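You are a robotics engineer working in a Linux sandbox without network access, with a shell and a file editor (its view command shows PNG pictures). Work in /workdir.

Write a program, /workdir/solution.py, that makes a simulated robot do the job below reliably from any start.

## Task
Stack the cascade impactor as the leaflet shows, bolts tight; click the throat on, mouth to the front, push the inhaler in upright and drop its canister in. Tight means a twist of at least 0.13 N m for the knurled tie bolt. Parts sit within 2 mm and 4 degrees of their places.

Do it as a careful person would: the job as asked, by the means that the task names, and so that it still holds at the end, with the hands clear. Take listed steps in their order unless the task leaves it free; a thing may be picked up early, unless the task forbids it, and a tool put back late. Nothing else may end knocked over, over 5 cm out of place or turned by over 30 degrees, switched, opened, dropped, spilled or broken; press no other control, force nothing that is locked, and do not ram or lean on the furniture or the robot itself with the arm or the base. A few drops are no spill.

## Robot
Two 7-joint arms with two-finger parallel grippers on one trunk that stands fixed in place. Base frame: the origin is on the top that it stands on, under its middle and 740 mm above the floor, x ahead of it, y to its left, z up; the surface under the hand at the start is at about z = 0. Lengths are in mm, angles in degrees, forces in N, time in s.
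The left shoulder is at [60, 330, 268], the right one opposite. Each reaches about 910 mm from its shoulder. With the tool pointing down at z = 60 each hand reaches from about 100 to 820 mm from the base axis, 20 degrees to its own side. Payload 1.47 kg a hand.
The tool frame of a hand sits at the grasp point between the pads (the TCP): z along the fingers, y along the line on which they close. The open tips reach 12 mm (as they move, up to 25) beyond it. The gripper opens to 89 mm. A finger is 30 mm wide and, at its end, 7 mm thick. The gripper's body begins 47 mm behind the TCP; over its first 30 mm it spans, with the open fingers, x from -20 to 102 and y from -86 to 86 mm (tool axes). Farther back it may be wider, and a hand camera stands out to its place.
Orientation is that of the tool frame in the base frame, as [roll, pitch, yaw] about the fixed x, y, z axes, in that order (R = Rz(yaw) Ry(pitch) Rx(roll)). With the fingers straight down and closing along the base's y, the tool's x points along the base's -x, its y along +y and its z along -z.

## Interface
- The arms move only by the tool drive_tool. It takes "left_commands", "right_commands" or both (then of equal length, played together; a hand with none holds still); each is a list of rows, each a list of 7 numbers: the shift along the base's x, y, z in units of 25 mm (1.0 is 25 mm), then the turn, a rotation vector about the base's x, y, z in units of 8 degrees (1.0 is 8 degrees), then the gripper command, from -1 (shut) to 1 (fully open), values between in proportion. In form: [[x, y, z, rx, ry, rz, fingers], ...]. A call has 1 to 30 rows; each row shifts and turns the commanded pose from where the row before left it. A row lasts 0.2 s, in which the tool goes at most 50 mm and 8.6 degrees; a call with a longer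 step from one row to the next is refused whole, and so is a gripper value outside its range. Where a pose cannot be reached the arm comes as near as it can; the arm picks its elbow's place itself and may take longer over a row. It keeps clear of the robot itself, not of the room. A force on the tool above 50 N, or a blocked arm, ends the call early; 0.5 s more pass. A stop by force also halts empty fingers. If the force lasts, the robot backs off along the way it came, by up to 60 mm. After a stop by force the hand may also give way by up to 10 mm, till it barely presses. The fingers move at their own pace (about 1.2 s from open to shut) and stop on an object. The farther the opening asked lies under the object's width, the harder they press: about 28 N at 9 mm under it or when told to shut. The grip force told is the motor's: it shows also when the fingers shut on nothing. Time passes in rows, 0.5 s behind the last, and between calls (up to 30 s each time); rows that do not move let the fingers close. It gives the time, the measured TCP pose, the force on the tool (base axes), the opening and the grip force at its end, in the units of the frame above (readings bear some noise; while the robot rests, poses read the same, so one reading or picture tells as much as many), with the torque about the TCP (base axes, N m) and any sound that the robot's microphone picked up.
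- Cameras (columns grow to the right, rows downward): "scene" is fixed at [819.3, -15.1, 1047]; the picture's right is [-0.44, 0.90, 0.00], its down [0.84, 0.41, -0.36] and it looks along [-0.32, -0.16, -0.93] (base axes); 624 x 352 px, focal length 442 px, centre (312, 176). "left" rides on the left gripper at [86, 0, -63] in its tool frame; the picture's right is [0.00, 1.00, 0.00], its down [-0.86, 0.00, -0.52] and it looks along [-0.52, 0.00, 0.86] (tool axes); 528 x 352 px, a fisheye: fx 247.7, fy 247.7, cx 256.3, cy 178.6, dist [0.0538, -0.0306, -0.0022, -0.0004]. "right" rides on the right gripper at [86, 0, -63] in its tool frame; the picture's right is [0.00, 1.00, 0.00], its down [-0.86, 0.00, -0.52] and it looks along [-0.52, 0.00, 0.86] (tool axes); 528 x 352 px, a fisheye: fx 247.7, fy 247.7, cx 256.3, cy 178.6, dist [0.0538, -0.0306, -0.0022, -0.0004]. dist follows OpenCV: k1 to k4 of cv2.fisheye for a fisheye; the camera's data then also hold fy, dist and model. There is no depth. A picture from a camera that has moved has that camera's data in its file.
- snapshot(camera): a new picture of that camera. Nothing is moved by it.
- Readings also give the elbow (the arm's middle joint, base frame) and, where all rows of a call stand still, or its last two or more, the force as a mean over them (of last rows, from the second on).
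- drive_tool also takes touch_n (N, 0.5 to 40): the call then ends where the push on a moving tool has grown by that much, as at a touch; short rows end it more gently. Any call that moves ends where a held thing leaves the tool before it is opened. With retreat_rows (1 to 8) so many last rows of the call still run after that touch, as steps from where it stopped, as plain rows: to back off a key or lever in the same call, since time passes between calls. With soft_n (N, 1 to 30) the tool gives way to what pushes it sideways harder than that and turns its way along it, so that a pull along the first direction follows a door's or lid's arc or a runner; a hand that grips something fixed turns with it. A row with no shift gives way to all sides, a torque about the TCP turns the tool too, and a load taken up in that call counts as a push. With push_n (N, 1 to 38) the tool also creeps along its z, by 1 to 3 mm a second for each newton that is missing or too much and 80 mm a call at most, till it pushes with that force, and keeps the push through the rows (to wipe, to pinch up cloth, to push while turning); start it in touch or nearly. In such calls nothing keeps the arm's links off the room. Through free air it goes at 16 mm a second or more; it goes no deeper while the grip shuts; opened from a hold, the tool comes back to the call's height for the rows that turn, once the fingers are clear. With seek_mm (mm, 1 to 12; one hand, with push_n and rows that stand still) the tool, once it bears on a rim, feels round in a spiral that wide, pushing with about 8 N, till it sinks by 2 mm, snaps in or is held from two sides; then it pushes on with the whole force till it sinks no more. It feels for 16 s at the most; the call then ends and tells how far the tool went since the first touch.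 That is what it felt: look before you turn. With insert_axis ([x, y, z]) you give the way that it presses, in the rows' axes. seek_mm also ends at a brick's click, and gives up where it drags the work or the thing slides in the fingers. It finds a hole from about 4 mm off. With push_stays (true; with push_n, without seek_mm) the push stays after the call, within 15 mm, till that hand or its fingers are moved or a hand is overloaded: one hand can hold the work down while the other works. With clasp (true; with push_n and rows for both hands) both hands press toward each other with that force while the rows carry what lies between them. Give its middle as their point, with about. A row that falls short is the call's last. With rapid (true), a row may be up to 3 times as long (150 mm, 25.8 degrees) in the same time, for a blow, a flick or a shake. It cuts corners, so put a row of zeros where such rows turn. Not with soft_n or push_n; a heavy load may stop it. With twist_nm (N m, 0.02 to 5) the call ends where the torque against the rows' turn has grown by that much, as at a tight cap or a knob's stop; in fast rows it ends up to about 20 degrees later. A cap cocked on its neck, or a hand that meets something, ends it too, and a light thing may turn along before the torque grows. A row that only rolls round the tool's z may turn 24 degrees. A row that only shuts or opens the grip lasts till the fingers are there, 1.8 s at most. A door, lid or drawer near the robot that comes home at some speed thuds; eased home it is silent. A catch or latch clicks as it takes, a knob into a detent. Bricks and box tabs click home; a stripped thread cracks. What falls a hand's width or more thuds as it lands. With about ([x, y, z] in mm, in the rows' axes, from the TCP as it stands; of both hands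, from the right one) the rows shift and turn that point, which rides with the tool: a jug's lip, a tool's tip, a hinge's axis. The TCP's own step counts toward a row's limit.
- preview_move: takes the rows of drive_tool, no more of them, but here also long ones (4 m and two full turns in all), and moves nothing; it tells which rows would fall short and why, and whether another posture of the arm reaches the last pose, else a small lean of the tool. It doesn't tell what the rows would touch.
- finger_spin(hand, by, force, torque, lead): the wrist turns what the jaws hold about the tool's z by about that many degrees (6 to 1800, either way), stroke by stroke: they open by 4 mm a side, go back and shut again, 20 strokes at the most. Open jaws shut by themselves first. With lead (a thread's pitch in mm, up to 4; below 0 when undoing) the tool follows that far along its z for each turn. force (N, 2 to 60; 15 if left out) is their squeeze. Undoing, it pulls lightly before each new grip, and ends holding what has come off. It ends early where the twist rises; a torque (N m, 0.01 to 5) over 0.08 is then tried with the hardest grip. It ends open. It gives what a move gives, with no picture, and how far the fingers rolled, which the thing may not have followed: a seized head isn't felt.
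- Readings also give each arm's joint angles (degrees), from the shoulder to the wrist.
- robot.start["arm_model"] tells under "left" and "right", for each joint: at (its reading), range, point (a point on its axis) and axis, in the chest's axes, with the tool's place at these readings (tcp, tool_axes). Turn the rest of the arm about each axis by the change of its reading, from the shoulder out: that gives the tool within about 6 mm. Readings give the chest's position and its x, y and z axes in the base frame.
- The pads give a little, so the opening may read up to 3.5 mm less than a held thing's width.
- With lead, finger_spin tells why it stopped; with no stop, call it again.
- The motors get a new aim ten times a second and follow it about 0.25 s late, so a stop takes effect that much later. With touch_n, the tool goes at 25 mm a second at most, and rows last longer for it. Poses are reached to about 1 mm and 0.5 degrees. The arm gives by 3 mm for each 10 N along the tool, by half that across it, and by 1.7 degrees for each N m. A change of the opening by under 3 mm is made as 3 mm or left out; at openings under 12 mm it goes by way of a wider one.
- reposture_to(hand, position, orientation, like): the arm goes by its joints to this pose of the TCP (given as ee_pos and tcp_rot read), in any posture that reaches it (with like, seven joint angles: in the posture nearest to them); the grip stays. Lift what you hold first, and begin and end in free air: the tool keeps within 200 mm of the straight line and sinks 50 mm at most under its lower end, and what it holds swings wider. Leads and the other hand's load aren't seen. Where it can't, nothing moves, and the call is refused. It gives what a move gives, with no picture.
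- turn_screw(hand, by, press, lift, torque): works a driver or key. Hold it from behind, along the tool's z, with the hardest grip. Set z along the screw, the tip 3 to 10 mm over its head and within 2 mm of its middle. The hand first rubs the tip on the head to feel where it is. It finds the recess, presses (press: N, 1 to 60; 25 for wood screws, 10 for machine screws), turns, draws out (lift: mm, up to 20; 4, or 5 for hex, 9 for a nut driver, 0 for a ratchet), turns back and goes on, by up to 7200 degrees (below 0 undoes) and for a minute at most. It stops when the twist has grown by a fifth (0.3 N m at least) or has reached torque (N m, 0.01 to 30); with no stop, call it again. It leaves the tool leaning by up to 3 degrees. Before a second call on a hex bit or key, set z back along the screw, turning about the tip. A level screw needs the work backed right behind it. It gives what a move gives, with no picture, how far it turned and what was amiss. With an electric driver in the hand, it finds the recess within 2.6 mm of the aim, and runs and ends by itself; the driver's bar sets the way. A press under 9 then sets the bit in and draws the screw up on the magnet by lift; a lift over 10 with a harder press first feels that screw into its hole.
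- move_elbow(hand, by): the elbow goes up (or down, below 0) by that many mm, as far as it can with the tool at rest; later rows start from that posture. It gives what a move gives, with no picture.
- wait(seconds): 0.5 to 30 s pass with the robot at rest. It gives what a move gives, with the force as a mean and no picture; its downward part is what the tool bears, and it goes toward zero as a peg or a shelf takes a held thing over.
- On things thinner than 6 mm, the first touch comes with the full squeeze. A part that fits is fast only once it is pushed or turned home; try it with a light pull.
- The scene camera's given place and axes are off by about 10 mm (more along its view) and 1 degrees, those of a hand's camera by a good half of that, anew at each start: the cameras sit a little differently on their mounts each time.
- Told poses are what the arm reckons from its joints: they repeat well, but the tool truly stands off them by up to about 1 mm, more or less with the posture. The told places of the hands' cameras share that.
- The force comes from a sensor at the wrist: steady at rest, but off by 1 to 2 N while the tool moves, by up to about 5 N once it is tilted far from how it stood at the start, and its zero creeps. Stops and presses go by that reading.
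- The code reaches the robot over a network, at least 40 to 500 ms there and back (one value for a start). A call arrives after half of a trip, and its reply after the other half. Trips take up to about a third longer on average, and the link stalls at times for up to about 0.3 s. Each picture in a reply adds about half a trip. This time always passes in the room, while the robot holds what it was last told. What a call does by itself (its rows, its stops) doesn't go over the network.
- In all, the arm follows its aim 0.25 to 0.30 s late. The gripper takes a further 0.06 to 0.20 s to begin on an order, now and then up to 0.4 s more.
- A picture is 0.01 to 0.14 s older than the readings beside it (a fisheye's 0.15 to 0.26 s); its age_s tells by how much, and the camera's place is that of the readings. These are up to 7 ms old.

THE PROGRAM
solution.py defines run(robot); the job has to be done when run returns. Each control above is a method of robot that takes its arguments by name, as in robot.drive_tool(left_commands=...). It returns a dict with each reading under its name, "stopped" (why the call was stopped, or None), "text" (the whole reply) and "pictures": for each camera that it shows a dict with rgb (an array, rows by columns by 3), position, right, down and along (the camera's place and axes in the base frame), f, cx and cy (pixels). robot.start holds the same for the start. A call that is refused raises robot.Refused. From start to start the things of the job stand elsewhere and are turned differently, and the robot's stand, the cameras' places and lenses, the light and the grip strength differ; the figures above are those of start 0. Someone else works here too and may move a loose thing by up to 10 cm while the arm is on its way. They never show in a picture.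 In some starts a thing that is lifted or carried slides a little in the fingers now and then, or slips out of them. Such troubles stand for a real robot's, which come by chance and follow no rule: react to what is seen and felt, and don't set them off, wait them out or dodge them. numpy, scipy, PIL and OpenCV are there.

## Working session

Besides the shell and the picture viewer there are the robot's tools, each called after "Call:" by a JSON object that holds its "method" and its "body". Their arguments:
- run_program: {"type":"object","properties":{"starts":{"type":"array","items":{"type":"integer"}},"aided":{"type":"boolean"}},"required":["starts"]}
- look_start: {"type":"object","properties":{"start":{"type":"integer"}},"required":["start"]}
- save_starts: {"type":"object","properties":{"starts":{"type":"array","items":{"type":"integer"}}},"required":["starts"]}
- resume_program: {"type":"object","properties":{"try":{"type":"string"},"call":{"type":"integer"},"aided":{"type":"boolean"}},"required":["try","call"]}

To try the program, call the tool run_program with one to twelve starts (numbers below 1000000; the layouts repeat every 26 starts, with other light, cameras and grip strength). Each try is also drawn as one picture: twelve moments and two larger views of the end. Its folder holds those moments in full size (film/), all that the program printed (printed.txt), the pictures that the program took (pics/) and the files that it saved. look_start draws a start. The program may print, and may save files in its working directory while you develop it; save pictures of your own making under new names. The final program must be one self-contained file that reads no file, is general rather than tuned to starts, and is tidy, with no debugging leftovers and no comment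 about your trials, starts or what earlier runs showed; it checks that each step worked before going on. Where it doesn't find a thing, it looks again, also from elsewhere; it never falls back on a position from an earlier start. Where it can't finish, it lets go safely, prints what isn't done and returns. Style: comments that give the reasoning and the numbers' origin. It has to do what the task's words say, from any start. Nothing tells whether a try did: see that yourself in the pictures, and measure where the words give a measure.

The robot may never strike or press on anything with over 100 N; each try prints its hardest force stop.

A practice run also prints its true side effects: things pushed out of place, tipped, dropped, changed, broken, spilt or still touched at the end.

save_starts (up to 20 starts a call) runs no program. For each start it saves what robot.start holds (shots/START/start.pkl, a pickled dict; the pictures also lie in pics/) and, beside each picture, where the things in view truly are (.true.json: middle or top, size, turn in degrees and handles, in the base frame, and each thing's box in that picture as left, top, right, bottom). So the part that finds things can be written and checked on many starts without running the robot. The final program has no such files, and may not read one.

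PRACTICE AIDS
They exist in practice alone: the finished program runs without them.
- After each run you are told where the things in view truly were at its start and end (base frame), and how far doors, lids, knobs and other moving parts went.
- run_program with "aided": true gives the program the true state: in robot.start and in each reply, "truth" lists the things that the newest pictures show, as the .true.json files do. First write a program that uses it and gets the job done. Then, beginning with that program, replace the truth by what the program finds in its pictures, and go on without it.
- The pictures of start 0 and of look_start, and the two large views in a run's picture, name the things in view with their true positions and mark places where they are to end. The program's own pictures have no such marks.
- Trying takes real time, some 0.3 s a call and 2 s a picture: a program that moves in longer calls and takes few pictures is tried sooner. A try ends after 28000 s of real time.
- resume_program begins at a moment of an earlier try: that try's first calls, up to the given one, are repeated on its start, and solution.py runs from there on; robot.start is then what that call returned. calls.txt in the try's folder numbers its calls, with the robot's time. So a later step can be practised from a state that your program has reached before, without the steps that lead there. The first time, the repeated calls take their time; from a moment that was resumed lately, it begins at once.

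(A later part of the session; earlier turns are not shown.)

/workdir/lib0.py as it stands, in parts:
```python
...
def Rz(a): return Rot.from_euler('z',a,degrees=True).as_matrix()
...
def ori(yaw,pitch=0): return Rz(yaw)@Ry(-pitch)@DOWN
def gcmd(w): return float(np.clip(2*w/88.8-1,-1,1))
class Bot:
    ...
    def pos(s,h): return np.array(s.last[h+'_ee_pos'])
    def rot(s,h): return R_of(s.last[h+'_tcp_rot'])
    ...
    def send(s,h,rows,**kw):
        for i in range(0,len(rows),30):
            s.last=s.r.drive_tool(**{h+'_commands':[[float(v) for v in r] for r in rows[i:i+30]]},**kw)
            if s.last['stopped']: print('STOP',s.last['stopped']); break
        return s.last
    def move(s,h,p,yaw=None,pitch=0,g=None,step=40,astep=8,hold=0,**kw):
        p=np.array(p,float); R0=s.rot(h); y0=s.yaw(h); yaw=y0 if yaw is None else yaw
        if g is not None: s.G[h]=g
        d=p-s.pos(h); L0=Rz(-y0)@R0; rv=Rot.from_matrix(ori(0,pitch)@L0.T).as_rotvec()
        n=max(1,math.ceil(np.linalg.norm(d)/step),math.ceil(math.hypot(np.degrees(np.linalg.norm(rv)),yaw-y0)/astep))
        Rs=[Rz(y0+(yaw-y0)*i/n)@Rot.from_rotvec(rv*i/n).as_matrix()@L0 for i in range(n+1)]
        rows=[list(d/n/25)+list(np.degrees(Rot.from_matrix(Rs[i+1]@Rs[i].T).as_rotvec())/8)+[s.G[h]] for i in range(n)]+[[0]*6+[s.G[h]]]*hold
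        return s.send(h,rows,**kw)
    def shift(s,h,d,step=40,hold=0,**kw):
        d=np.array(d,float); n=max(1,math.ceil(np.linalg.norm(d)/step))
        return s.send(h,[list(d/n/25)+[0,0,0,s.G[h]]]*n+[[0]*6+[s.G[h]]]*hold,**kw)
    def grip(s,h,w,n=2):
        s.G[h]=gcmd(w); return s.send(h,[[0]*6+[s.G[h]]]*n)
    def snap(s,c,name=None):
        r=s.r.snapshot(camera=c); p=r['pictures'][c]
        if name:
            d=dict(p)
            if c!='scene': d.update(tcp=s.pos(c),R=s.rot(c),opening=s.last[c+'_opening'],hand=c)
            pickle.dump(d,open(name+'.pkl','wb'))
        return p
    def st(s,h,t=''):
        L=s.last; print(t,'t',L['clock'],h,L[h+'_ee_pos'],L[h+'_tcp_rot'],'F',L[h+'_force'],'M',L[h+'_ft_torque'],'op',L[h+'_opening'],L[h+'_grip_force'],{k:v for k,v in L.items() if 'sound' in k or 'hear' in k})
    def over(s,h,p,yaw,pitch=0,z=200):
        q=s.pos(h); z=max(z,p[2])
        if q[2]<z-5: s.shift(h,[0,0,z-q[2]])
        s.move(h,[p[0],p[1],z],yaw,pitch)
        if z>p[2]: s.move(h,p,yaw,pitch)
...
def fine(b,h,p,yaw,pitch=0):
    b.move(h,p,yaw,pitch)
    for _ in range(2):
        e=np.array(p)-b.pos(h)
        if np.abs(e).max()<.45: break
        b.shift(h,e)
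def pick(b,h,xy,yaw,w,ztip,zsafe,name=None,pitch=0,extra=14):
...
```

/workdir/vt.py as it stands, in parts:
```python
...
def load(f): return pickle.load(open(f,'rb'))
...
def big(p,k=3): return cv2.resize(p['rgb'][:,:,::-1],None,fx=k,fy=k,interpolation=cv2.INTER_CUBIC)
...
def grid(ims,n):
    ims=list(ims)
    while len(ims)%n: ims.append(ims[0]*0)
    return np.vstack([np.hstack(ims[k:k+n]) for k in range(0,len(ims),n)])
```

View /workdir/v/a.png

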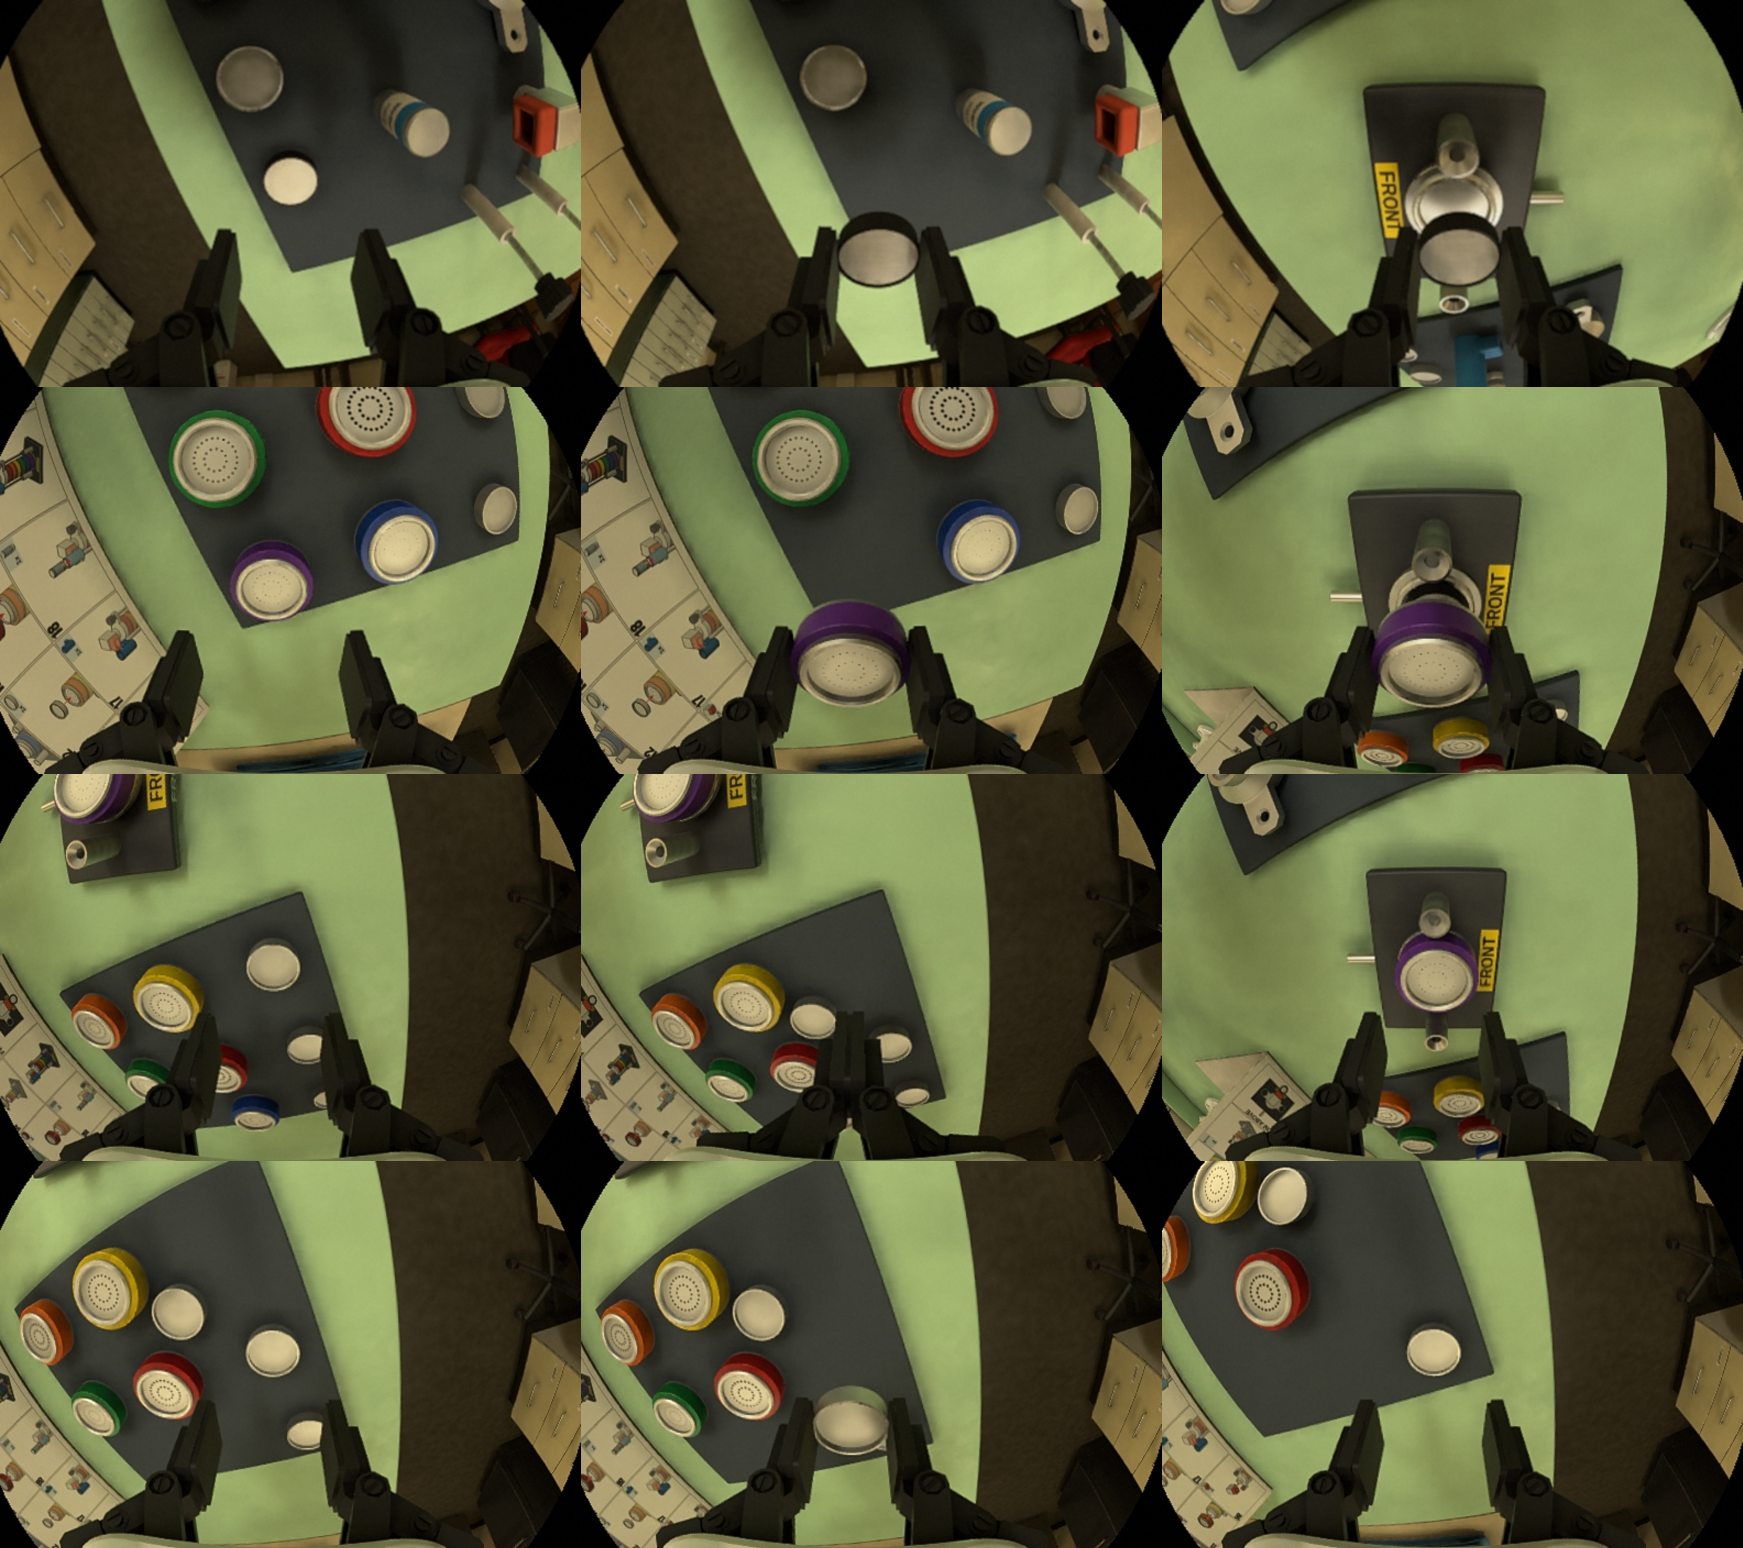

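```bash
cd /workdir; tail -14 runs/007_start0/calls.txt; cat > main.py <<'EOF'
def run(robot):
    b=Bot(robot); h='left'
    B=np.array((539.93,-100.35)); a=-15; ey=Rz(a)[:2,1]
    for i,(xy,s,yaw,pitch) in enumerate([((489.4,240.3),-1,135,-12),((429.3,235.5),1,135,0)]):
        R=ori(yaw,pitch); G=np.array([*xy,121.5]); p=G-R[:,2]*19
        b.G[h]=gcmd(36)
        b.over(h,p+[0,0,50],yaw,pitch,z=240); b.snap(h,'b%d_pre'%i)
        fine(b,h,p+[0,0,20],yaw,pitch); b.shift(h,[0,0,-20],step=5,touch_n=5); b.grip(h,0); b.st(h,'grip'); g=b.pos(h)
        b.shift(h,[0,0,75],step=10); b.st(h,'lifted'); b.snap(h,'b%d_held'%i)
        off=g-[*xy,8]
        P=np.array([*(B+s*43*ey),142])+off
        b.over(h,P+[0,0,12],yaw,pitch,z=P[2]+32); b.snap(h,'b%d_over'%i)
        fine(b,h,P+[0,0,5],yaw,pitch); b.st(h,'above')
        b.shift(h,[0,0,-25],step=2,touch_n=4); b.st(h,'in ear'); b.snap(h,'b%d_in'%i)
        b.shift(h,[0,0,-85],step=4,touch_n=4); b.st(h,'down'); print('tip at',b.pos(h)-off);b.snap(h,'b%d_down'%i)
        top=(b.pos(h)-off)[2]+120
        b.grip(h,32); b.shift(h,[0,0,30],step=15); b.snap(h,'b%d_free'%i)
        p=np.array([*(B+s*43*ey),top-11+25])
        fine(b,h,p+[0,0,20],yaw,0); b.shift(h,[0,0,-20],step=5,touch_n=5); b.st(h,'spin start')
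        for k in range(4):
            b.last=robot.finger_spin(hand=h,by=1800,lead=0.8,torque=0.2); b.st(h,'spun'); print([l for l in b.last['text'].split('\n') if not l.startswith(('left_','right_','chest'))],b.last['stopped'])
            if b.last['stopped']: break
        b.G[h]=gcmd(b.last['left_opening'])
        b.shift(h,[0,0,40],step=15); b.snap(h,'b%d_done'%i)
EOF
cat lib0.py main.py > solution.py
```

```text
269 385.6 s drive_tool
270 387.1 s drive_tool
271 387.4 s snapshot
272 389.2 s drive_tool
273 390.4 s drive_tool
274 391.4 s drive_tool
275 392.4 s drive_tool
276 393.5 s drive_tool
277 393.8 s snapshot
278 395.3 s drive_tool
279 396.9 s drive_tool
280 398.0 s drive_tool
281 399.0 s drive_tool
282 399.3 s snapshot
```

Call:
{"method": "resume_program", "body": {"try": "007_start0", "call": 277}}

```text
start 0: the program ran to its end; ended at 747 s after 61 calls; force stops 0; side effects: none; picture: runs/008_start0/film.png
truly, at the start (base frame, mm): impactor base middle [529.0, -98.0, 26.0], turned 75.0 degrees; black filter cassette middle [624.0, 190.0, 14.0], turned 95.0 degrees; purple impactor stage middle [448.0, -441.0, 19.0], turned 95.0 degrees; collection cup middle [629.0, 122.0, 14.0], turned 95.0 degrees; blue impactor stage middle [535.0, -433.0, 19.0], turned 95.0 degrees; collection cup middle [635.0, 55.0, 14.0], turned 95.0 degrees; green impactor stage middle [440.0, -355.0, 19.0], turned 95.0 degrees; collection cup middle [606.0, -256.0, 14.0], turned 95.0 degrees; yellow impactor stage middle [520.0, -262.0, 19.0], turned 95.0 degrees; collection cup middle [614.0, -340.0, 14.0], turned 95.0 degrees; orange impactor stage middle [433.0, -270.0, 19.0], turned 95.0 degrees; collection cup middle [621.0, -425.0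, 14.0], turned 95.0 degrees; red impactor stage middle [527.0, -348.0, 19.0], turned 95.0 degrees; inlet cone middle [459.0, 77.0, 26.0], turned 95.0 degrees; test inhaler middle [557.0, 61.0, 36.0], turned 95.0 degrees; test canister middle [553.0, 158.0, 36.0], turned 95.0 degrees
truly, at the end (base frame, mm): impactor base middle [521.0, -97.0, 26.0], turned 80.0 degrees; purple impactor stage middle [531.0, -98.0, 31.0], turned 103.0 degrees; blue impactor stage middle [531.0, -97.0, 49.0], turned 102.0 degrees; green impactor stage middle [530.0, -96.0, 67.0], turned 102.0 degrees; collection cup middle [561.0, -295.0, 14.0], turned 97.0 degrees; yellow impactor stage middle [530.0, -95.0, 85.0], turned 103.0 degrees; orange impactor stage middle [530.0, -94.0, 103.0], turned 103.0 degrees; red impactor stage middle [529.0, -92.0, 121.0], turned 103.0 degrees; inlet cone middle [528.0, -101.0, 147.0], turned 85.0 degrees; test inhaler middle [557.0, 61.0, 36.0], turned 95.0 degrees; test canister middle [553.0, 158.0, 36.0], turned 95.0 degrees; knurled tie bolt middle [555.0, -40.0, 27.0], turned -111.0 degrees; knurled tie bolt middle [524.0, -141.0, 100.0], turned -114.0 degrees; throat middle [445.0, 173.0, 36.0], turned 95.0 degrees; stage board middle [524.0, -348.0, 4.0], turned 95.0 degrees; impactor leaflet middle [230.0, -381.0, 133.0], turned 92.0 degrees
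17.6 left [525.6, -139.7, 253.8] [179.8, -12.1, -45.0] F [-0.1, 0.2, 0.1] M [-0.04, -0.01, 0.01] op 22.1 28.2 {}
STOP stopped in row 20 (left hand): the force on the tool changed by as much as was asked; the commanded pose now lies on the row's line, as far along as the tool got
down t 422.9 left [525.9, -138.9, 181.0] [-179.8, -12.0, -44.9] F [0.2, -0.1, 0.4] M [-0.04, -0.03, -0.01] op 22.1 28.3 {}
tip at [ 528.9 -141.2   49. ]
spin start t 431.4 left [528.4, -142.0, 181.9] [-180.0, 0.0, -45.4] F [-0.1, 0.4, 0.2] M [-0.07, -0.02, 0.01] op 31.6 0.1 {}
spun t 494.1 left [528.4, -142.0, 178.8] [179.3, -0.3, 144.2] F [-0.1, 0.3, 0.2] M [-0.06, -0.02, 0.01] op 32.5 0.0 {}
['clock: 494.1', 'fingers rolled: 1070.0', 'strokes: 7'] None
spun t 554.6 left [528.4, -141.8, 177.7] [179.4, 0.8, 143.5] F [-0.3, 0.3, 0.1] M [-0.06, -0.05, 0.01] op 32.5 0.1 {}
['clock: 554.6', 'fingers rolled: 900.0', 'strokes: 6'] None
spun t 614.1 left [527.8, -141.7, 181.1] [-179.7, 0.7, 142.5] F [-1.2, -1.2, 0.3] M [-0.13, -0.01, 0.04] op 32.5 0.0 {}
['clock: 614.1', 'fingers rolled: 840.0', 'strokes: 6'] None
spun t 696.2 left [527.2, -140.5, 186.1] [179.7, 1.0, 142.0] F [-0.1, 0.2, 0.2] M [-0.05, -0.01, 0.02] op 0.0 22.1 {}
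['clock: 696.2', 'fingers rolled: 619.0', 'strokes: 7', 'stopped: the grip shut on nothing'] the grip shut on nothing
grip t 712.3 left [428.8, 235.1, 140.3] [-179.9, -0.2, -44.9] F [0.2, 0.2, 0.3] M [-0.05, 0.05, 0.02] op 22.1 27.3 {}
lifted t 714.8 left [428.9, 234.7, 216.1] [-179.9, -0.2, -44.9] F [0.0, -0.1, 0.1] M [0.0, 0.0, 0.02] op 22.1 27.7 {}
above t 725.2 left [550.3, -59.4, 279.1] [-180.0, 0.4, -45.1] F [-0.1, 0.3, -0.2] M [-0.06, -0.01, 0.02] op 22.1 27.7 {}
in ear t 728.6 left [550.1, -59.2, 254.1] [-180.0, 0.4, -45.1] F [-0.1, 0.3, 0.0] M [-0.07, -0.01, 0.02] op 22.1 27.5 {}
STOP stopped in row 22 (left hand): the force on the tool changed by as much as was asked; the commanded pose now lies on the row's line, as far along as the tool got
down t 734.4 left [551.0, -59.1, 175.9] [-180.0, 0.4, -45.1] F [0.0, 0.3, 0.9] M [-0.05, 0.02, 0.02] op 22.1 27.5 {}
tip at [551.5 -58.7  43.6]
spin start t 741.8 left [551.1, -58.5, 177.0] [179.9, 0.0, -44.6] F [0.1, 0.4, 0.3] M [-0.07, 0.02, 0.02] op 31.6 0.0 {}
spun t 744.8 left [550.3, -59.0, 177.5] [-179.9, -0.2, -44.6] F [0.1, 0.2, 0.0] M [-0.04, 0.02, 0.02] op 0.0 23.2 {}
['clock: 744.8', 'fingers rolled: 0.0', 'strokes: 0', 'stopped: the jaws are shut, and hold nothing'] the jaws are shut, and hold nothing
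```

```bash
cd /workdir; head -8 runs/008_start0/printed.txt | cut -c1-200; ls runs/008_start0/film; python3 -c "
from vt import *
d='runs/008_start0/'
N='b0_pre b0_held b0_over b0_in b0_down b0_free b0_done b1_over b1_down'.split()
cv2.imwrite('v/a.png',grid([big(load(d+n+'.pkl'),1.15) for n in N],3))
"
```

```text
grip t 404.4 left [486.4, 242.6, 140.0] [-179.8, -11.9, -44.8] F [0.1, 0.3, 0.6] M [-0.03, 0.0, 0.0] op 22.1 28.2 {}
lifted t 406.8 left [486.6, 242.9, 215.5] [-179.8, -11.9, -44.7] F [0.0, 0.1, -0.4] M [-0.03, 0.0, 0.01] op 22.1 27.5 {}
above t 414.1 left [525.9, -139.3, 279.2] [179.8, -12.2, -44.9] F [0.1, 0.5, 0.4] M [-0.07, 0.01, -0.01] op 22.1 28.0 {}
in ear t 417.6 left [525.6, -139.7, 253.8] [179.8, -12.1, -45.0] F [-0.1, 0.2, 0.1] M [-0.04, -0.01, 0.01] op 22.1 28.2 {}
STOP stopped in row 20 (left hand): the force on the tool changed by as much as was asked; the commanded pose now lies on the row's line, as far along as the tool got
down t 422.9 left [525.9, -138.9, 181.0] [-179.8, -12.0, -44.9] F [0.2, -0.1, 0.4] M [-0.04, -0.03, -0.01] op 22.1 28.3 {}
tip at [ 528.9 -141.2   49. ]
spin start t 431.4 left [528.4, -142.0, 181.9] [-180.0, 0.0, -45.4] F [-0.1, 0.4, 0.2] M [-0.07, -0.02, 0.01] op 31.6 0.1 {}
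00_0s.png
01_23s.png
02_45s.png
03_86s.png
04_113s.png
05_142s.png
06_179s.png
07_225s.png
08_278s.png
09_386s.png
10_555s.png
11_747s.png
```

View /workdir/v/a.png

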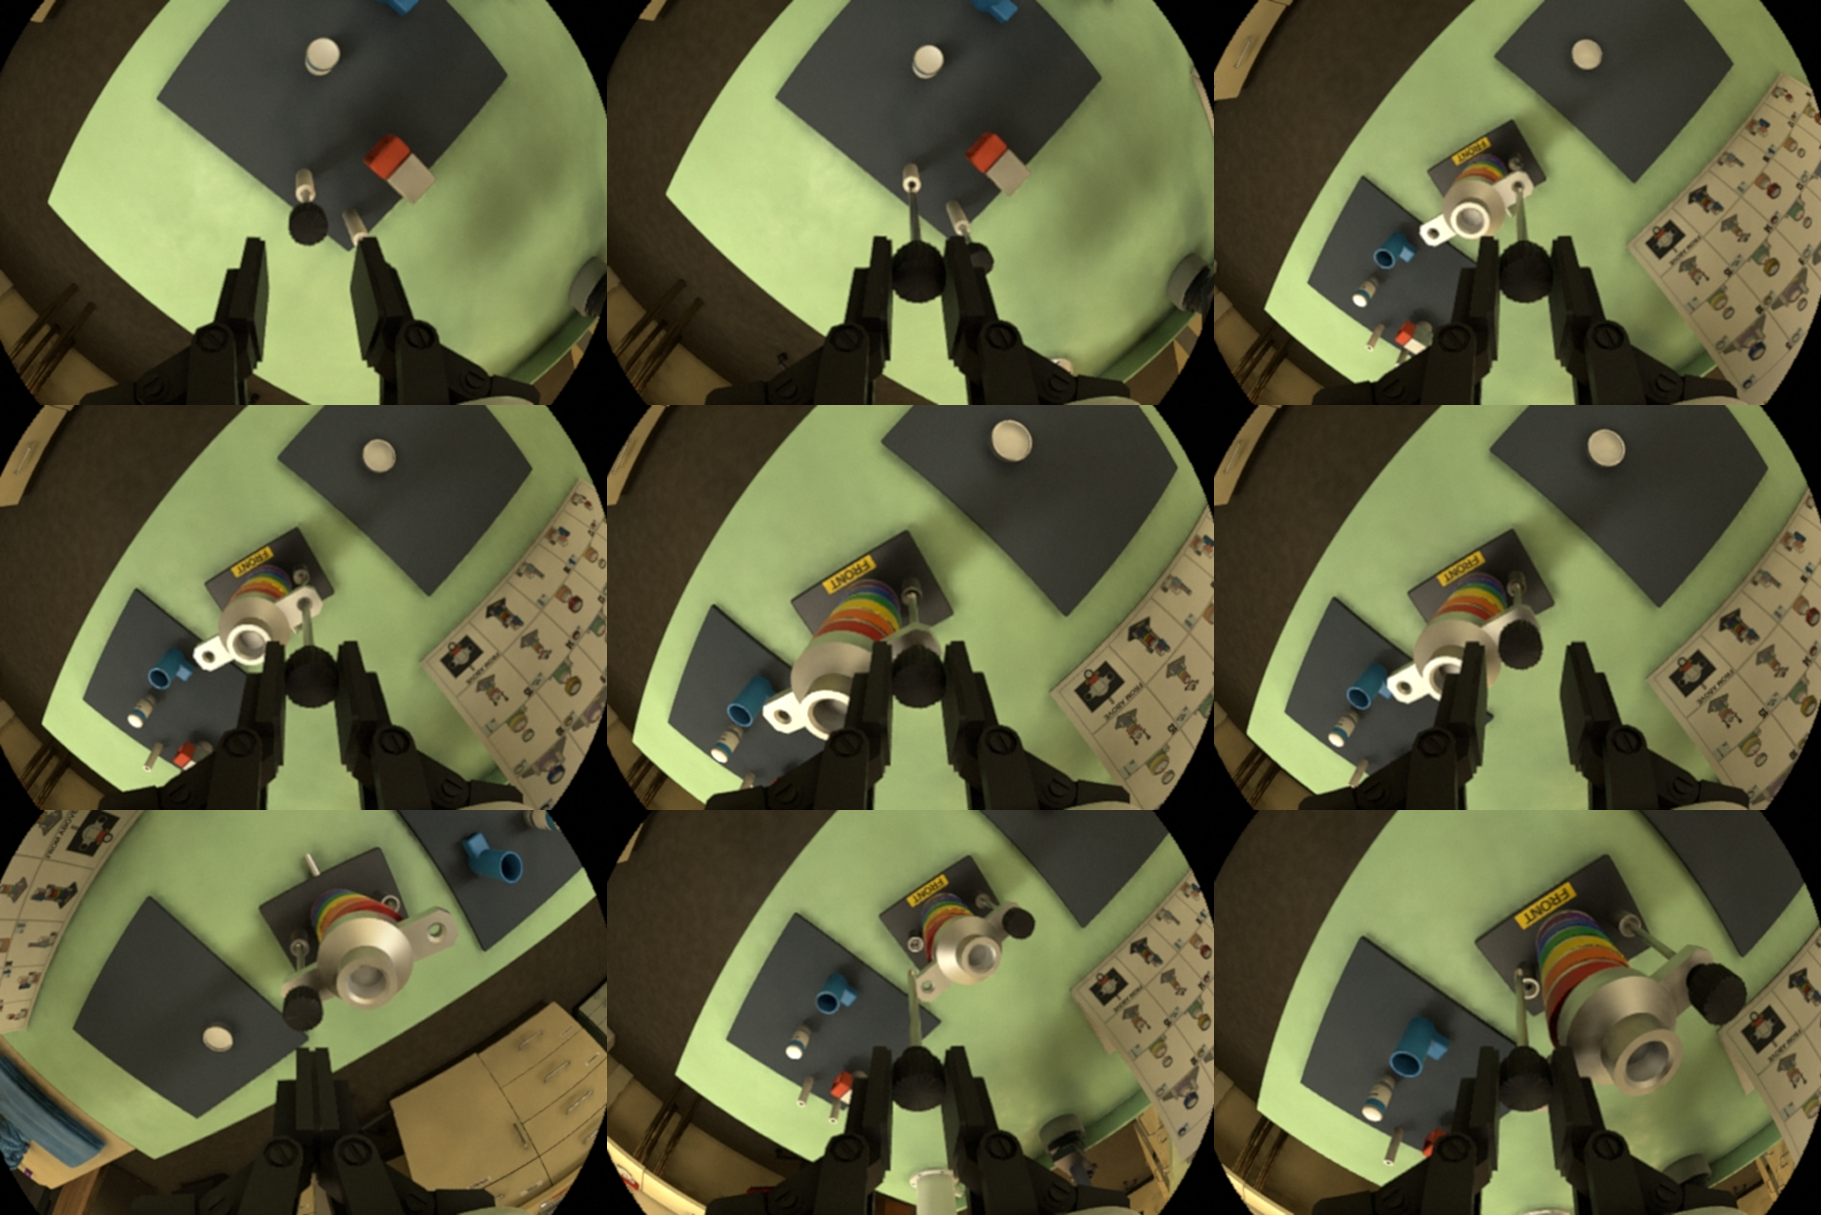

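```bash
cd /workdir; grep -n "" runs/008_start0/calls.txt | sed -n '277,310p' | tr '\n' ';'; cat > main.py <<'EOF'
def tr(b):
    r=b.r.snapshot(camera='scene')
    T=r['truth']; T=T['things'] if isinstance(T,dict) and 'things' in T else T
    print('     ',[(t['name'][:9],t['centre'],t['yaw'],t['tilt']) for t in T if any(k in t['name'] for k in ('bolt','base','cone','throat','inhaler','canister')) and t['centre'][1]<0])
def extra(b): return [l for l in b.last['text'].split('\n') if not l.startswith(('left_','right_','chest','clock','left j','right j'))]
def run(robot):
    b=Bot(robot); h='left'
    B=np.array((539.93,-100.35)); a=-15; ey=Rz(a)[:2,1]
    for i,(xy,s,yaw,pitch) in enumerate([((489.4,240.3),-1,135,-12),((429.3,235.5),1,135,0)]):
        R=ori(yaw,pitch); G=np.array([*xy,121.5]); p=G-R[:,2]*19
        b.G[h]=gcmd(36)
        b.over(h,p+[0,0,50],yaw,pitch,z=240)
        fine(b,h,p+[0,0,20],yaw,pitch); b.shift(h,[0,0,-20],step=5,touch_n=5); b.grip(h,0); b.st(h,'grip'); g=b.pos(h)
        b.shift(h,[0,0,75],step=10); b.st(h,'lifted')
        off=g-[*xy,8]
        P=np.array([*(B+s*43*ey),142])+off
        b.over(h,P+[0,0,12],yaw,pitch,z=P[2]+32)
        fine(b,h,P+[0,0,5],yaw,pitch); b.st(h,'above')
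        b.shift(h,[0,0,-25],step=2,touch_n=4); b.st(h,'in ear')
        b.shift(h,[0,0,-85],step=4,touch_n=4); b.st(h,'down'); print('tip at',b.pos(h)-off)
        b.grip(h,32); b.shift(h,[0,0,30],step=15)
    tr(b)
    for k in range(3):
      for s in (1,-1):
        p=np.array([*(B+s*43*ey),182-2*k])
        b.over(h,p+[0,0,25],135,0,z=207)
        fine(b,h,p+[0,0,20],135,0); b.shift(h,[0,0,-20],step=5,touch_n=5); b.st(h,'spin start')
        b.last=robot.finger_spin(hand=h,by=720,lead=1.0,torque=0.2); b.st(h,'spun'); print(extra(b),b.last['stopped'],b.last['left_joint angles'])
        b.G[h]=gcmd(b.last['left_opening'])
        b.shift(h,[0,0,30],step=15); tr(b)
EOF
cat lib0.py main.py > solution.py
```

```text
277:277 393.8 s snapshot;278:278 395.5 s drive_tool;279:279 398.1 s drive_tool;280:280 399.4 s drive_tool;281:281 399.7 s snapshot;282:282 400.9 s drive_tool;283:283 402.5 s drive_tool;284:284 404.4 s drive_tool;285:285 406.8 s drive_tool;286:286 407.1 s snapshot;287:287 408.7 s drive_tool;288:288 411.6 s drive_tool;289:289 412.6 s drive_tool;290:290 412.9 s snapshot;291:291 414.1 s drive_tool;292:292 417.6 s drive_tool;293:293 417.9 s snapshot;294:294 422.9 s drive_tool;295:295 423.2 s snapshot;296:296 424.8 s drive_tool;297:297 426.0 s drive_tool;298:298 426.3 s snapshot;299:299 427.7 s drive_tool;300:300 428.8 s drive_tool;301:301 429.8 s drive_tool;302:302 431.4 s drive_tool;303:303 494.1 s finger_spin;304:304 554.6 s finger_spin;305:305 614.1 s finger_spin;306:306 696.2 s finger_spin;307:307 697.7 s drive_tool;308:308 698.0 s snapshot;309:309 699.7 s drive_tool;310:310 704.9 s drive_tool;
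```

Call:
{"method": "resume_program", "body": {"try": "007_start0", "call": 277, "aided": true}}

```text
start 0: the program ran to its end; ended at 819 s after 85 calls; force stops 0; side effects: none; picture: runs/009_start0/film.png
truly, at the start (base frame, mm): impactor base middle [529.0, -98.0, 26.0], turned 75.0 degrees; black filter cassette middle [624.0, 190.0, 14.0], turned 95.0 degrees; purple impactor stage middle [448.0, -441.0, 19.0], turned 95.0 degrees; collection cup middle [629.0, 122.0, 14.0], turned 95.0 degrees; blue impactor stage middle [535.0, -433.0, 19.0], turned 95.0 degrees; collection cup middle [635.0, 55.0, 14.0], turned 95.0 degrees; green impactor stage middle [440.0, -355.0, 19.0], turned 95.0 degrees; collection cup middle [606.0, -256.0, 14.0], turned 95.0 degrees; yellow impactor stage middle [520.0, -262.0, 19.0], turned 95.0 degrees; collection cup middle [614.0, -340.0, 14.0], turned 95.0 degrees; orange impactor stage middle [433.0, -270.0, 19.0], turned 95.0 degrees; collection cup middle [621.0, -425.0, 14.0], turned 95.0 degrees; red impactor stage middle [527.0, -348.0, 19.0], turned 95.0 degrees; inlet cone middle [459.0, 77.0, 26.0], turned 95.0 degrees; test inhaler middle [557.0, 61.0, 36.0], turned 95.0 degrees; test canister middle [553.0, 158.0, 36.0], turned 95.0 degrees
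truly, at the end (base frame, mm): impactor base middle [530.0, -98.0, 26.0], turned 75.0 degrees; purple impactor stage middle [540.0, -101.0, 31.0], turned 95.0 degrees; blue impactor stage middle [539.0, -101.0, 49.0], turned 94.0 degrees; green impactor stage middle [538.0, -101.0, 67.0], turned 94.0 degrees; collection cup middle [561.0, -295.0, 14.0], turned 97.0 degrees; yellow impactor stage middle [539.0, -101.0, 85.0], turned 93.0 degrees; orange impactor stage middle [539.0, -100.0, 103.0], turned 95.0 degrees; red impactor stage middle [540.0, -100.0, 121.0], turned 96.0 degrees; inlet cone middle [540.0, -100.0, 146.0], turned 74.0 degrees; test inhaler middle [557.0, 61.0, 36.0], turned 95.0 degrees; test canister middle [553.0, 158.0, 36.0], turned 95.0 degrees; knurled tie bolt middle [552.0, -59.0, 103.0], turned 94.0 degrees; knurled tie bolt middle [529.0, -142.0, 103.0], turned 97.0 degrees; throat middle [445.0, 173.0, 36.0], turned 95.0 degrees; stage board middle [524.0, -348.0, 4.0], turned 95.0 degrees; impactor leaflet middle [230.0, -381.0, 133.0], turned 92.0 degrees
.7, 43.7, 9.6, 61.3, -7.1, 75.8, 3.1]
      [('impactor ', [530.0, -98.0, 26.0], 75.0, 0), ('inlet con', [540.0, -100.0, 146.0], 74.0, 0), ('knurled t', [552.0, -59.0, 107.0], 94.0, 0), ('knurled t', [529.0, -142.0, 107.0], 95.0, 0)]
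spin start t 585.5 left [551.6, -59.1, 180.0] [-179.9, 0.1, -45.0] F [-0.2, 0.3, 0.3] M [-0.06, -0.02, 0.01] op 32.5 0.0 {}
spun t 635.5 left [551.4, -59.1, 179.2] [-179.7, -0.6, -45.4] F [-0.1, 0.0, 0.3] M [-0.02, 0.0, 0.02] op 32.5 0.1 {}
['fingers rolled: 720.0', 'strokes: 6'] None [30.2, 33.1, 11.3, 80.1, -6.9, 66.8, -3.1]
      [('impactor ', [530.0, -98.0, 26.0], 75.0, 0), ('inlet con', [541.0, -101.0, 146.0], 75.0, 0), ('knurled t', [552.0, -59.0, 105.0], 94.0, 0), ('knurled t', [529.0, -142.0, 107.0], 95.0, 0)]
spin start t 643.5 left [528.5, -141.8, 179.8] [179.9, 0.0, -45.0] F [-0.3, 0.4, 0.3] M [-0.07, -0.03, 0.02] op 32.5 0.1 {}
spun t 693.7 left [529.1, -142.1, 177.8] [179.3, 0.5, -45.4] F [-0.2, 0.4, 0.1] M [-0.08, -0.03, 0.03] op 32.5 0.0 {}
['fingers rolled: 720.0', 'strokes: 6'] None [39.4, 44.3, 9.7, 61.6, -6.3, 75.2, 2.6]
      [('impactor ', [530.0, -98.0, 26.0], 75.0, 0), ('inlet con', [540.0, -100.0, 146.0], 75.0, 0), ('knurled t', [552.0, -59.0, 105.0], 94.0, 0), ('knurled t', [529.0, -142.0, 105.0], 95.0, 0)]
STOP stopped in row 4 (left hand): the force on the tool changed by as much as was asked; the commanded pose now lies on the row's line, as far along as the tool got
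spin start t 701.6 left [551.4, -58.8, 186.7] [180.0, -0.2, -45.2] F [0.2, 0.6, 0.3] M [-0.05, 0.02, 0.03] op 32.5 0.1 {}
spun t 752.0 left [551.2, -58.9, 185.3] [-179.7, -0.4, -45.6] F [0.1, 0.6, 0.0] M [-0.08, 0.01, 0.03] op 32.5 0.1 {}
['fingers rolled: 720.0', 'strokes: 6'] None [30.3, 32.9, 11.2, 79.3, -6.8, 67.9, -3.3]
      [('impactor ', [530.0, -98.0, 26.0], 75.0, 0), ('inlet con', [541.0, -101.0, 146.0], 75.0, 1), ('knurled t', [552.0, -59.0, 103.0], 94.0, 0), ('knurled t', [529.0, -142.0, 105.0], 95.0, 0)]
spin start t 761.4 left [529.0, -141.5, 178.6] [-179.6, 0.1, -45.1] F [-0.2, 0.2, 0.2] M [-0.06, -0.02, 0.02] op 32.5 0.1 {}
spun t 817.2 left [528.6, -143.8, 178.3] [-179.6, 0.9, -88.3] F [0.2, 0.3, 0.1] M [-0.06, 0.05, 0.01] op 52.4 0.1 {}
['fingers rolled: 720.0', 'strokes: 6'] None [36.4, 45.1, 16.2, 61.1, -12.7, 75.8, -37.0]
      [('impactor ', [530.0, -98.0, 26.0], 75.0, 0), ('inlet con', [540.0, -100.0, 146.0], 74.0, 0), ('knurled t', [552.0, -59.0, 103.0], 94.0, 0), ('knurled t', [529.0, -142.0, 103.0], 97.0, 0)]
```

```bash
cd /workdir; ls runs; grep -v "^STOP stopped in row .* the force on the tool changed" runs/009*/printed.txt | cut -c1-260
```

```text
003_start0
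004_start0
005_start0
006_start0
007_start0
008_start0
009_start0
grip t 404.1 left [485.6, 243.0, 139.9] [-179.8, -12.3, -44.9] F [0.0, 0.1, 0.7] M [-0.05, 0.02, -0.01] op 22.1 27.4 {}
lifted t 406.5 left [486.3, 242.8, 216.1] [-179.8, -12.3, -44.9] F [0.0, 0.5, 0.1] M [-0.07, 0.0, -0.01] op 22.1 28.0 {}
above t 416.5 left [525.0, -138.9, 278.8] [-179.9, -12.0, -45.3] F [0.1, 0.2, 0.0] M [-0.03, 0.02, 0.0] op 22.1 28.1 {}
in ear t 419.9 left [524.5, -138.7, 253.2] [-179.9, -12.0, -45.3] F [-0.1, 0.3, 0.2] M [-0.05, 0.0, 0.01] op 22.1 27.7 {}
down t 424.8 left [525.4, -138.9, 181.0] [-179.7, -12.1, -45.1] F [2.5, -0.1, -1.0] M [-0.14, 0.01, -0.01] op 22.1 28.3 {}
tip at [ 529.2 -141.6   49.1]
grip t 441.7 left [429.2, 235.7, 141.1] [-179.7, -0.1, -44.6] F [-0.4, 0.3, 0.5] M [-0.04, -0.08, 0.01] op 22.1 28.4 {}
lifted t 444.1 left [428.8, 235.9, 216.2] [-179.7, -0.1, -44.6] F [-0.1, 0.1, -0.6] M [-0.03, -0.03, 0.0] op 22.1 27.2 {}
above t 452.6 left [550.7, -58.8, 280.2] [179.9, -0.1, -45.1] F [0.0, 0.2, -0.2] M [-0.05, -0.01, 0.01] op 22.1 27.3 {}
in ear t 456.1 left [551.4, -58.9, 255.7] [179.9, -0.1, -45.1] F [-0.3, 0.0, 0.0] M [-0.01, -0.05, 0.01] op 22.1 27.9 {}
down t 461.0 left [551.0, -58.8, 182.0] [-180.0, 0.0, -45.1] F [-0.3, -0.1, 0.8] M [0.01, -0.04, 0.01] op 22.1 27.5 {}
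tip at [551.1 -59.   48.9]
      [('impactor ', [530.0, -98.0, 26.0], 75.0, 0), ('inlet con', [539.0, -101.0, 146.0], 75.0, 0), ('knurled t', [552.0, -59.0, 109.0], 94.0, 0), ('knurled t', [529.0, -142.0, 109.0], 95.0, 0)]
spin start t 470.0 left [550.5, -59.2, 181.6] [-180.0, -0.1, -45.1] F [-0.2, 0.3, 0.1] M [-0.05, -0.04, 0.01] op 31.6 0.1 {}
spun t 519.9 left [551.9, -59.0, 180.4] [179.2, 0.1, -45.9] F [-0.2, 0.2, 0.1] M [-0.05, -0.03, 0.01] op 32.5 0.0 {}
['fingers rolled: 720.0', 'strokes: 6'] None [29.0, 34.1, 12.6, 78.3, -6.8, 68.6, -3.9]
      [('impactor ', [530.0, -98.0, 26.0], 75.0, 0), ('inlet con', [540.0, -102.0, 146.0], 75.0, 0), ('knurled t', [552.0, -59.0, 107.0], 94.0, 0), ('knurled t', [529.0, -142.0, 109.0], 95.0, 0)]
spin start t 527.0 left [529.0, -141.8, 186.6] [-180.0, -0.1, -45.0] F [-0.2, 0.3, -0.4] M [-0.06, -0.03, 0.01] op 32.5 0.0 {}
spun t 577.5 left [528.3, -141.5, 185.3] [-179.7, 0.4, -45.4] F [-0.2, 0.3, 0.3] M [-0.06, -0.03, 0.01] op 32.5 0.0 {}
['fingers rolled: 720.0', 'strokes: 6'] None [39.7, 43.7, 9.6, 61.3, -7.1, 75.8, 3.1]
      [('impactor ', [530.0, -98.0, 26.0], 75.0, 0), ('inlet con', [540.0, -100.0, 146.0], 74.0, 0), ('knurled t', [552.0, -59.0, 107.0], 94.0, 0), ('knurled t', [529.0, -142.0, 107.0], 95.0, 0)]
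spin start t 585.5 left [551.6, -59.1, 180.0] [-179.9, 0.1, -45.0] F [-0.2, 0.3, 0.3] M [-0.06, -0.02, 0.01] op 32.5 0.0 {}
spun t 635.5 left [551.4, -59.1, 179.2] [-179.7, -0.6, -45.4] F [-0.1, 0.0, 0.3] M [-0.02, 0.0, 0.02] op 32.5 0.1 {}
['fingers rolled: 720.0', 'strokes: 6'] None [30.2, 33.1, 11.3, 80.1, -6.9, 66.8, -3.1]
      [('impactor ', [530.0, -98.0, 26.0], 75.0, 0), ('inlet con', [541.0, -101.0, 146.0], 75.0, 0), ('knurled t', [552.0, -59.0, 105.0], 94.0, 0), ('knurled t', [529.0, -142.0, 107.0], 95.0, 0)]
spin start t 643.5 left [528.5, -141.8, 179.8] [179.9, 0.0, -45.0] F [-0.3, 0.4, 0.3] M [-0.07, -0.03, 0.02] op 32.5 0.1 {}
spun t 693.7 left [529.1, -142.1, 177.8] [179.3, 0.5, -45.4] F [-0.2, 0.4, 0.1] M [-0.08, -0.03, 0.03] op 32.5 0.0 {}
['fingers rolled: 720.0', 'strokes: 6'] None [39.4, 44.3, 9.7, 61.6, -6.3, 75.2, 2.6]
      [('impactor ', [530.0, -98.0, 26.0], 75.0, 0), ('inlet con', [540.0, -100.0, 146.0], 75.0, 0), ('knurled t', [552.0, -59.0, 105.0], 94.0, 0), ('knurled t', [529.0, -142.0, 105.0], 95.0, 0)]
spin start t 701.6 left [551.4, -58.8, 186.7] [180.0, -0.2, -45.2] F [0.2, 0.6, 0.3] M [-0.05, 0.02, 0.03] op 32.5 0.1 {}
spun t 752.0 left [551.2, -58.9, 185.3] [-179.7, -0.4, -45.6] F [0.1, 0.6, 0.0] M [-0.08, 0.01, 0.03] op 32.5 0.1 {}
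['fingers rolled: 720.0', 'strokes: 6'] None [30.3, 32.9, 11.2, 79.3, -6.8, 67.9, -3.3]
      [('impactor ', [530.0, -98.0, 26.0], 75.0, 0), ('inlet con', [541.0, -101.0, 146.0], 75.0, 1), ('knurled t', [552.0, -59.0, 103.0], 94.0, 0), ('knurled t', [529.0, -142.0, 105.0], 95.0, 0)]
spin start t 761.4 left [529.0, -141.5, 178.6] [-179.6, 0.1, -45.1] F [-0.2, 0.2, 0.2] M [-0.06, -0.02, 0.02] op 32.5 0.1 {}
spun t 817.2 left [528.6, -143.8, 178.3] [-179.6, 0.9, -88.3] F [0.2, 0.3, 0.1] M [-0.06, 0.05, 0.01] op 52.4 0.1 {}
['fingers rolled: 720.0', 'strokes: 6'] None [36.4, 45.1, 16.2, 61.1, -12.7, 75.8, -37.0]
      [('impactor ', [530.0, -98.0, 26.0], 75.0, 0), ('inlet con', [540.0, -100.0, 146.0], 74.0, 0), ('knurled t', [552.0, -59.0, 103.0], 94.0, 0), ('knurled t', [529.0, -142.0, 103.0], 97.0, 0)]
```

```bash
cd /workdir; grep -n "snapshot\|finger" runs/009_start0/calls.txt | tail -14 | tr '\n' ';'; cat >> lib0.py <<'EOF'
def tr(b,keys=('bolt','base','cone','throat','inhaler','canister')):
    r=b.r.snapshot(camera='scene')
    T=r['truth']; T=T['things'] if isinstance(T,dict) and 'things' in T else T
    print('     ',[(t['name'][:9],t['centre'],t['yaw'],t['tilt']) for t in T if any(k in t['name'] for k in keys) and t['centre'][1]<0])
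def extra(b): return [l for l in b.last['text'].split('\n') if not l.startswith(('left_','right_','chest','clock','left j','right j','stopped in'))]
def moveR(b,h,p,R,step=40,**kw):
    d=np.array(p)-b.pos(h); rv=np.degrees(Rot.from_matrix(R@b.rot(h).T).as_rotvec())
    n=max(1,math.ceil(np.linalg.norm(d)/step),math.ceil(np.linalg.norm(rv)/8))
    return b.send(h,[list(d/n/25)+list(rv/n/8)+[b.G[h]]]*n,**kw)
EOF
cat > main.py <<'EOF'
def run(robot):
    b=Bot(robot); h='left'
    B=np.array((539.93,-100.35)); a=-15; ey=Rz(a)[:,1]; ex=Rz(a)[:,0]; B3=np.array([*B,0])
    O=gcmd(27.5); top={1:169.,-1:169.}
    def goto(s):
        p=B3+s*43*ey+[0,0,top[s]-11+25]; b.G[h]=O
        b.over(h,p+[0,0,22],a+180,0,z=p[2]+22); fine(b,h,p+[0,0,15],a+180); b.shift(h,[0,0,p[2]-b.pos(h)[2]],step=5,touch_n=5); b.st(h,'at bolt %d'%s)
        b.send(h,[[0,0,0,0,0,22.5/8,O]]*5)
    def back(): b.move(h,b.pos(h),a+180); b.shift(h,[0,0,22])
    for s in (1,-1):
        goto(s)
        for k in range(8):
            C=gcmd(17)
            b.send(h,[[0]*6+[C]]+[[0,0,-22.5/360/25,0,0,-22.5/8,C]]*12+[[0]*6+[O]]+[[0,0,0,0,0,22.5/8,O]]*12); top[s]-=.75
            if k in(0,7): b.st(h,'stroke'); print(b.last['left_joint angles'])
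        back()
    tr(b,('bolt','base','cone','stage'))
    for k in range(3):
      for s in (1,-1):
        goto(s); b.grip(h,0,1); b.st(h,'shut'); y0=b.yaw(h)
        b.send(h,[[0,0,-8/360/25,0,0,-1,-1]]*27,twist_nm=0.17); b.st(h,'twist %.0f'%(y0-b.yaw(h))); print(extra(b)); top[s]-=(y0-b.yaw(h))/360
        b.G[h]=O; b.send(h,[[0]*6+[O]]); back()
      tr(b,('bolt','base','cone'))
    tr(b,('stage',))
    # throat
    g=pick(b,h,(436,172.4),184.6,30,33,240,'thr')
    p=np.array([*B,g[2]+140])
    b.over(h,p+[0,0,30],a+180,0,z=p[2]+30); b.snap(h,'thr_over'); fine(b,h,p+[0,0,16],a+180)
    for f in (3,8,14,20,26):
        b.shift(h,[0,0,p[2]-8-b.pos(h)[2]],step=1,touch_n=f); b.st(h,'throat push %d'%f); print(b.pos(h)-p,extra(b))
        if 'click' in b.last['text']: break
    b.grip(h,45); b.shift(h,[0,0,45]); b.snap(h,'thr_done'); tr(b)
EOF
cat lib0.py main.py > solution.py
```

```text
277:277 393.8 s snapshot;314:314 464.2 s snapshot;320:320 519.9 s finger_spin;322:322 521.4 s snapshot;327:327 577.5 s finger_spin;329:329 579.1 s snapshot;335:335 635.5 s finger_spin;337:337 637.0 s snapshot;343:343 693.7 s finger_spin;345:345 695.2 s snapshot;351:351 752.0 s finger_spin;353:353 753.8 s snapshot;360:360 817.2 s finger_spin;362:362 818.9 s snapshot;
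```

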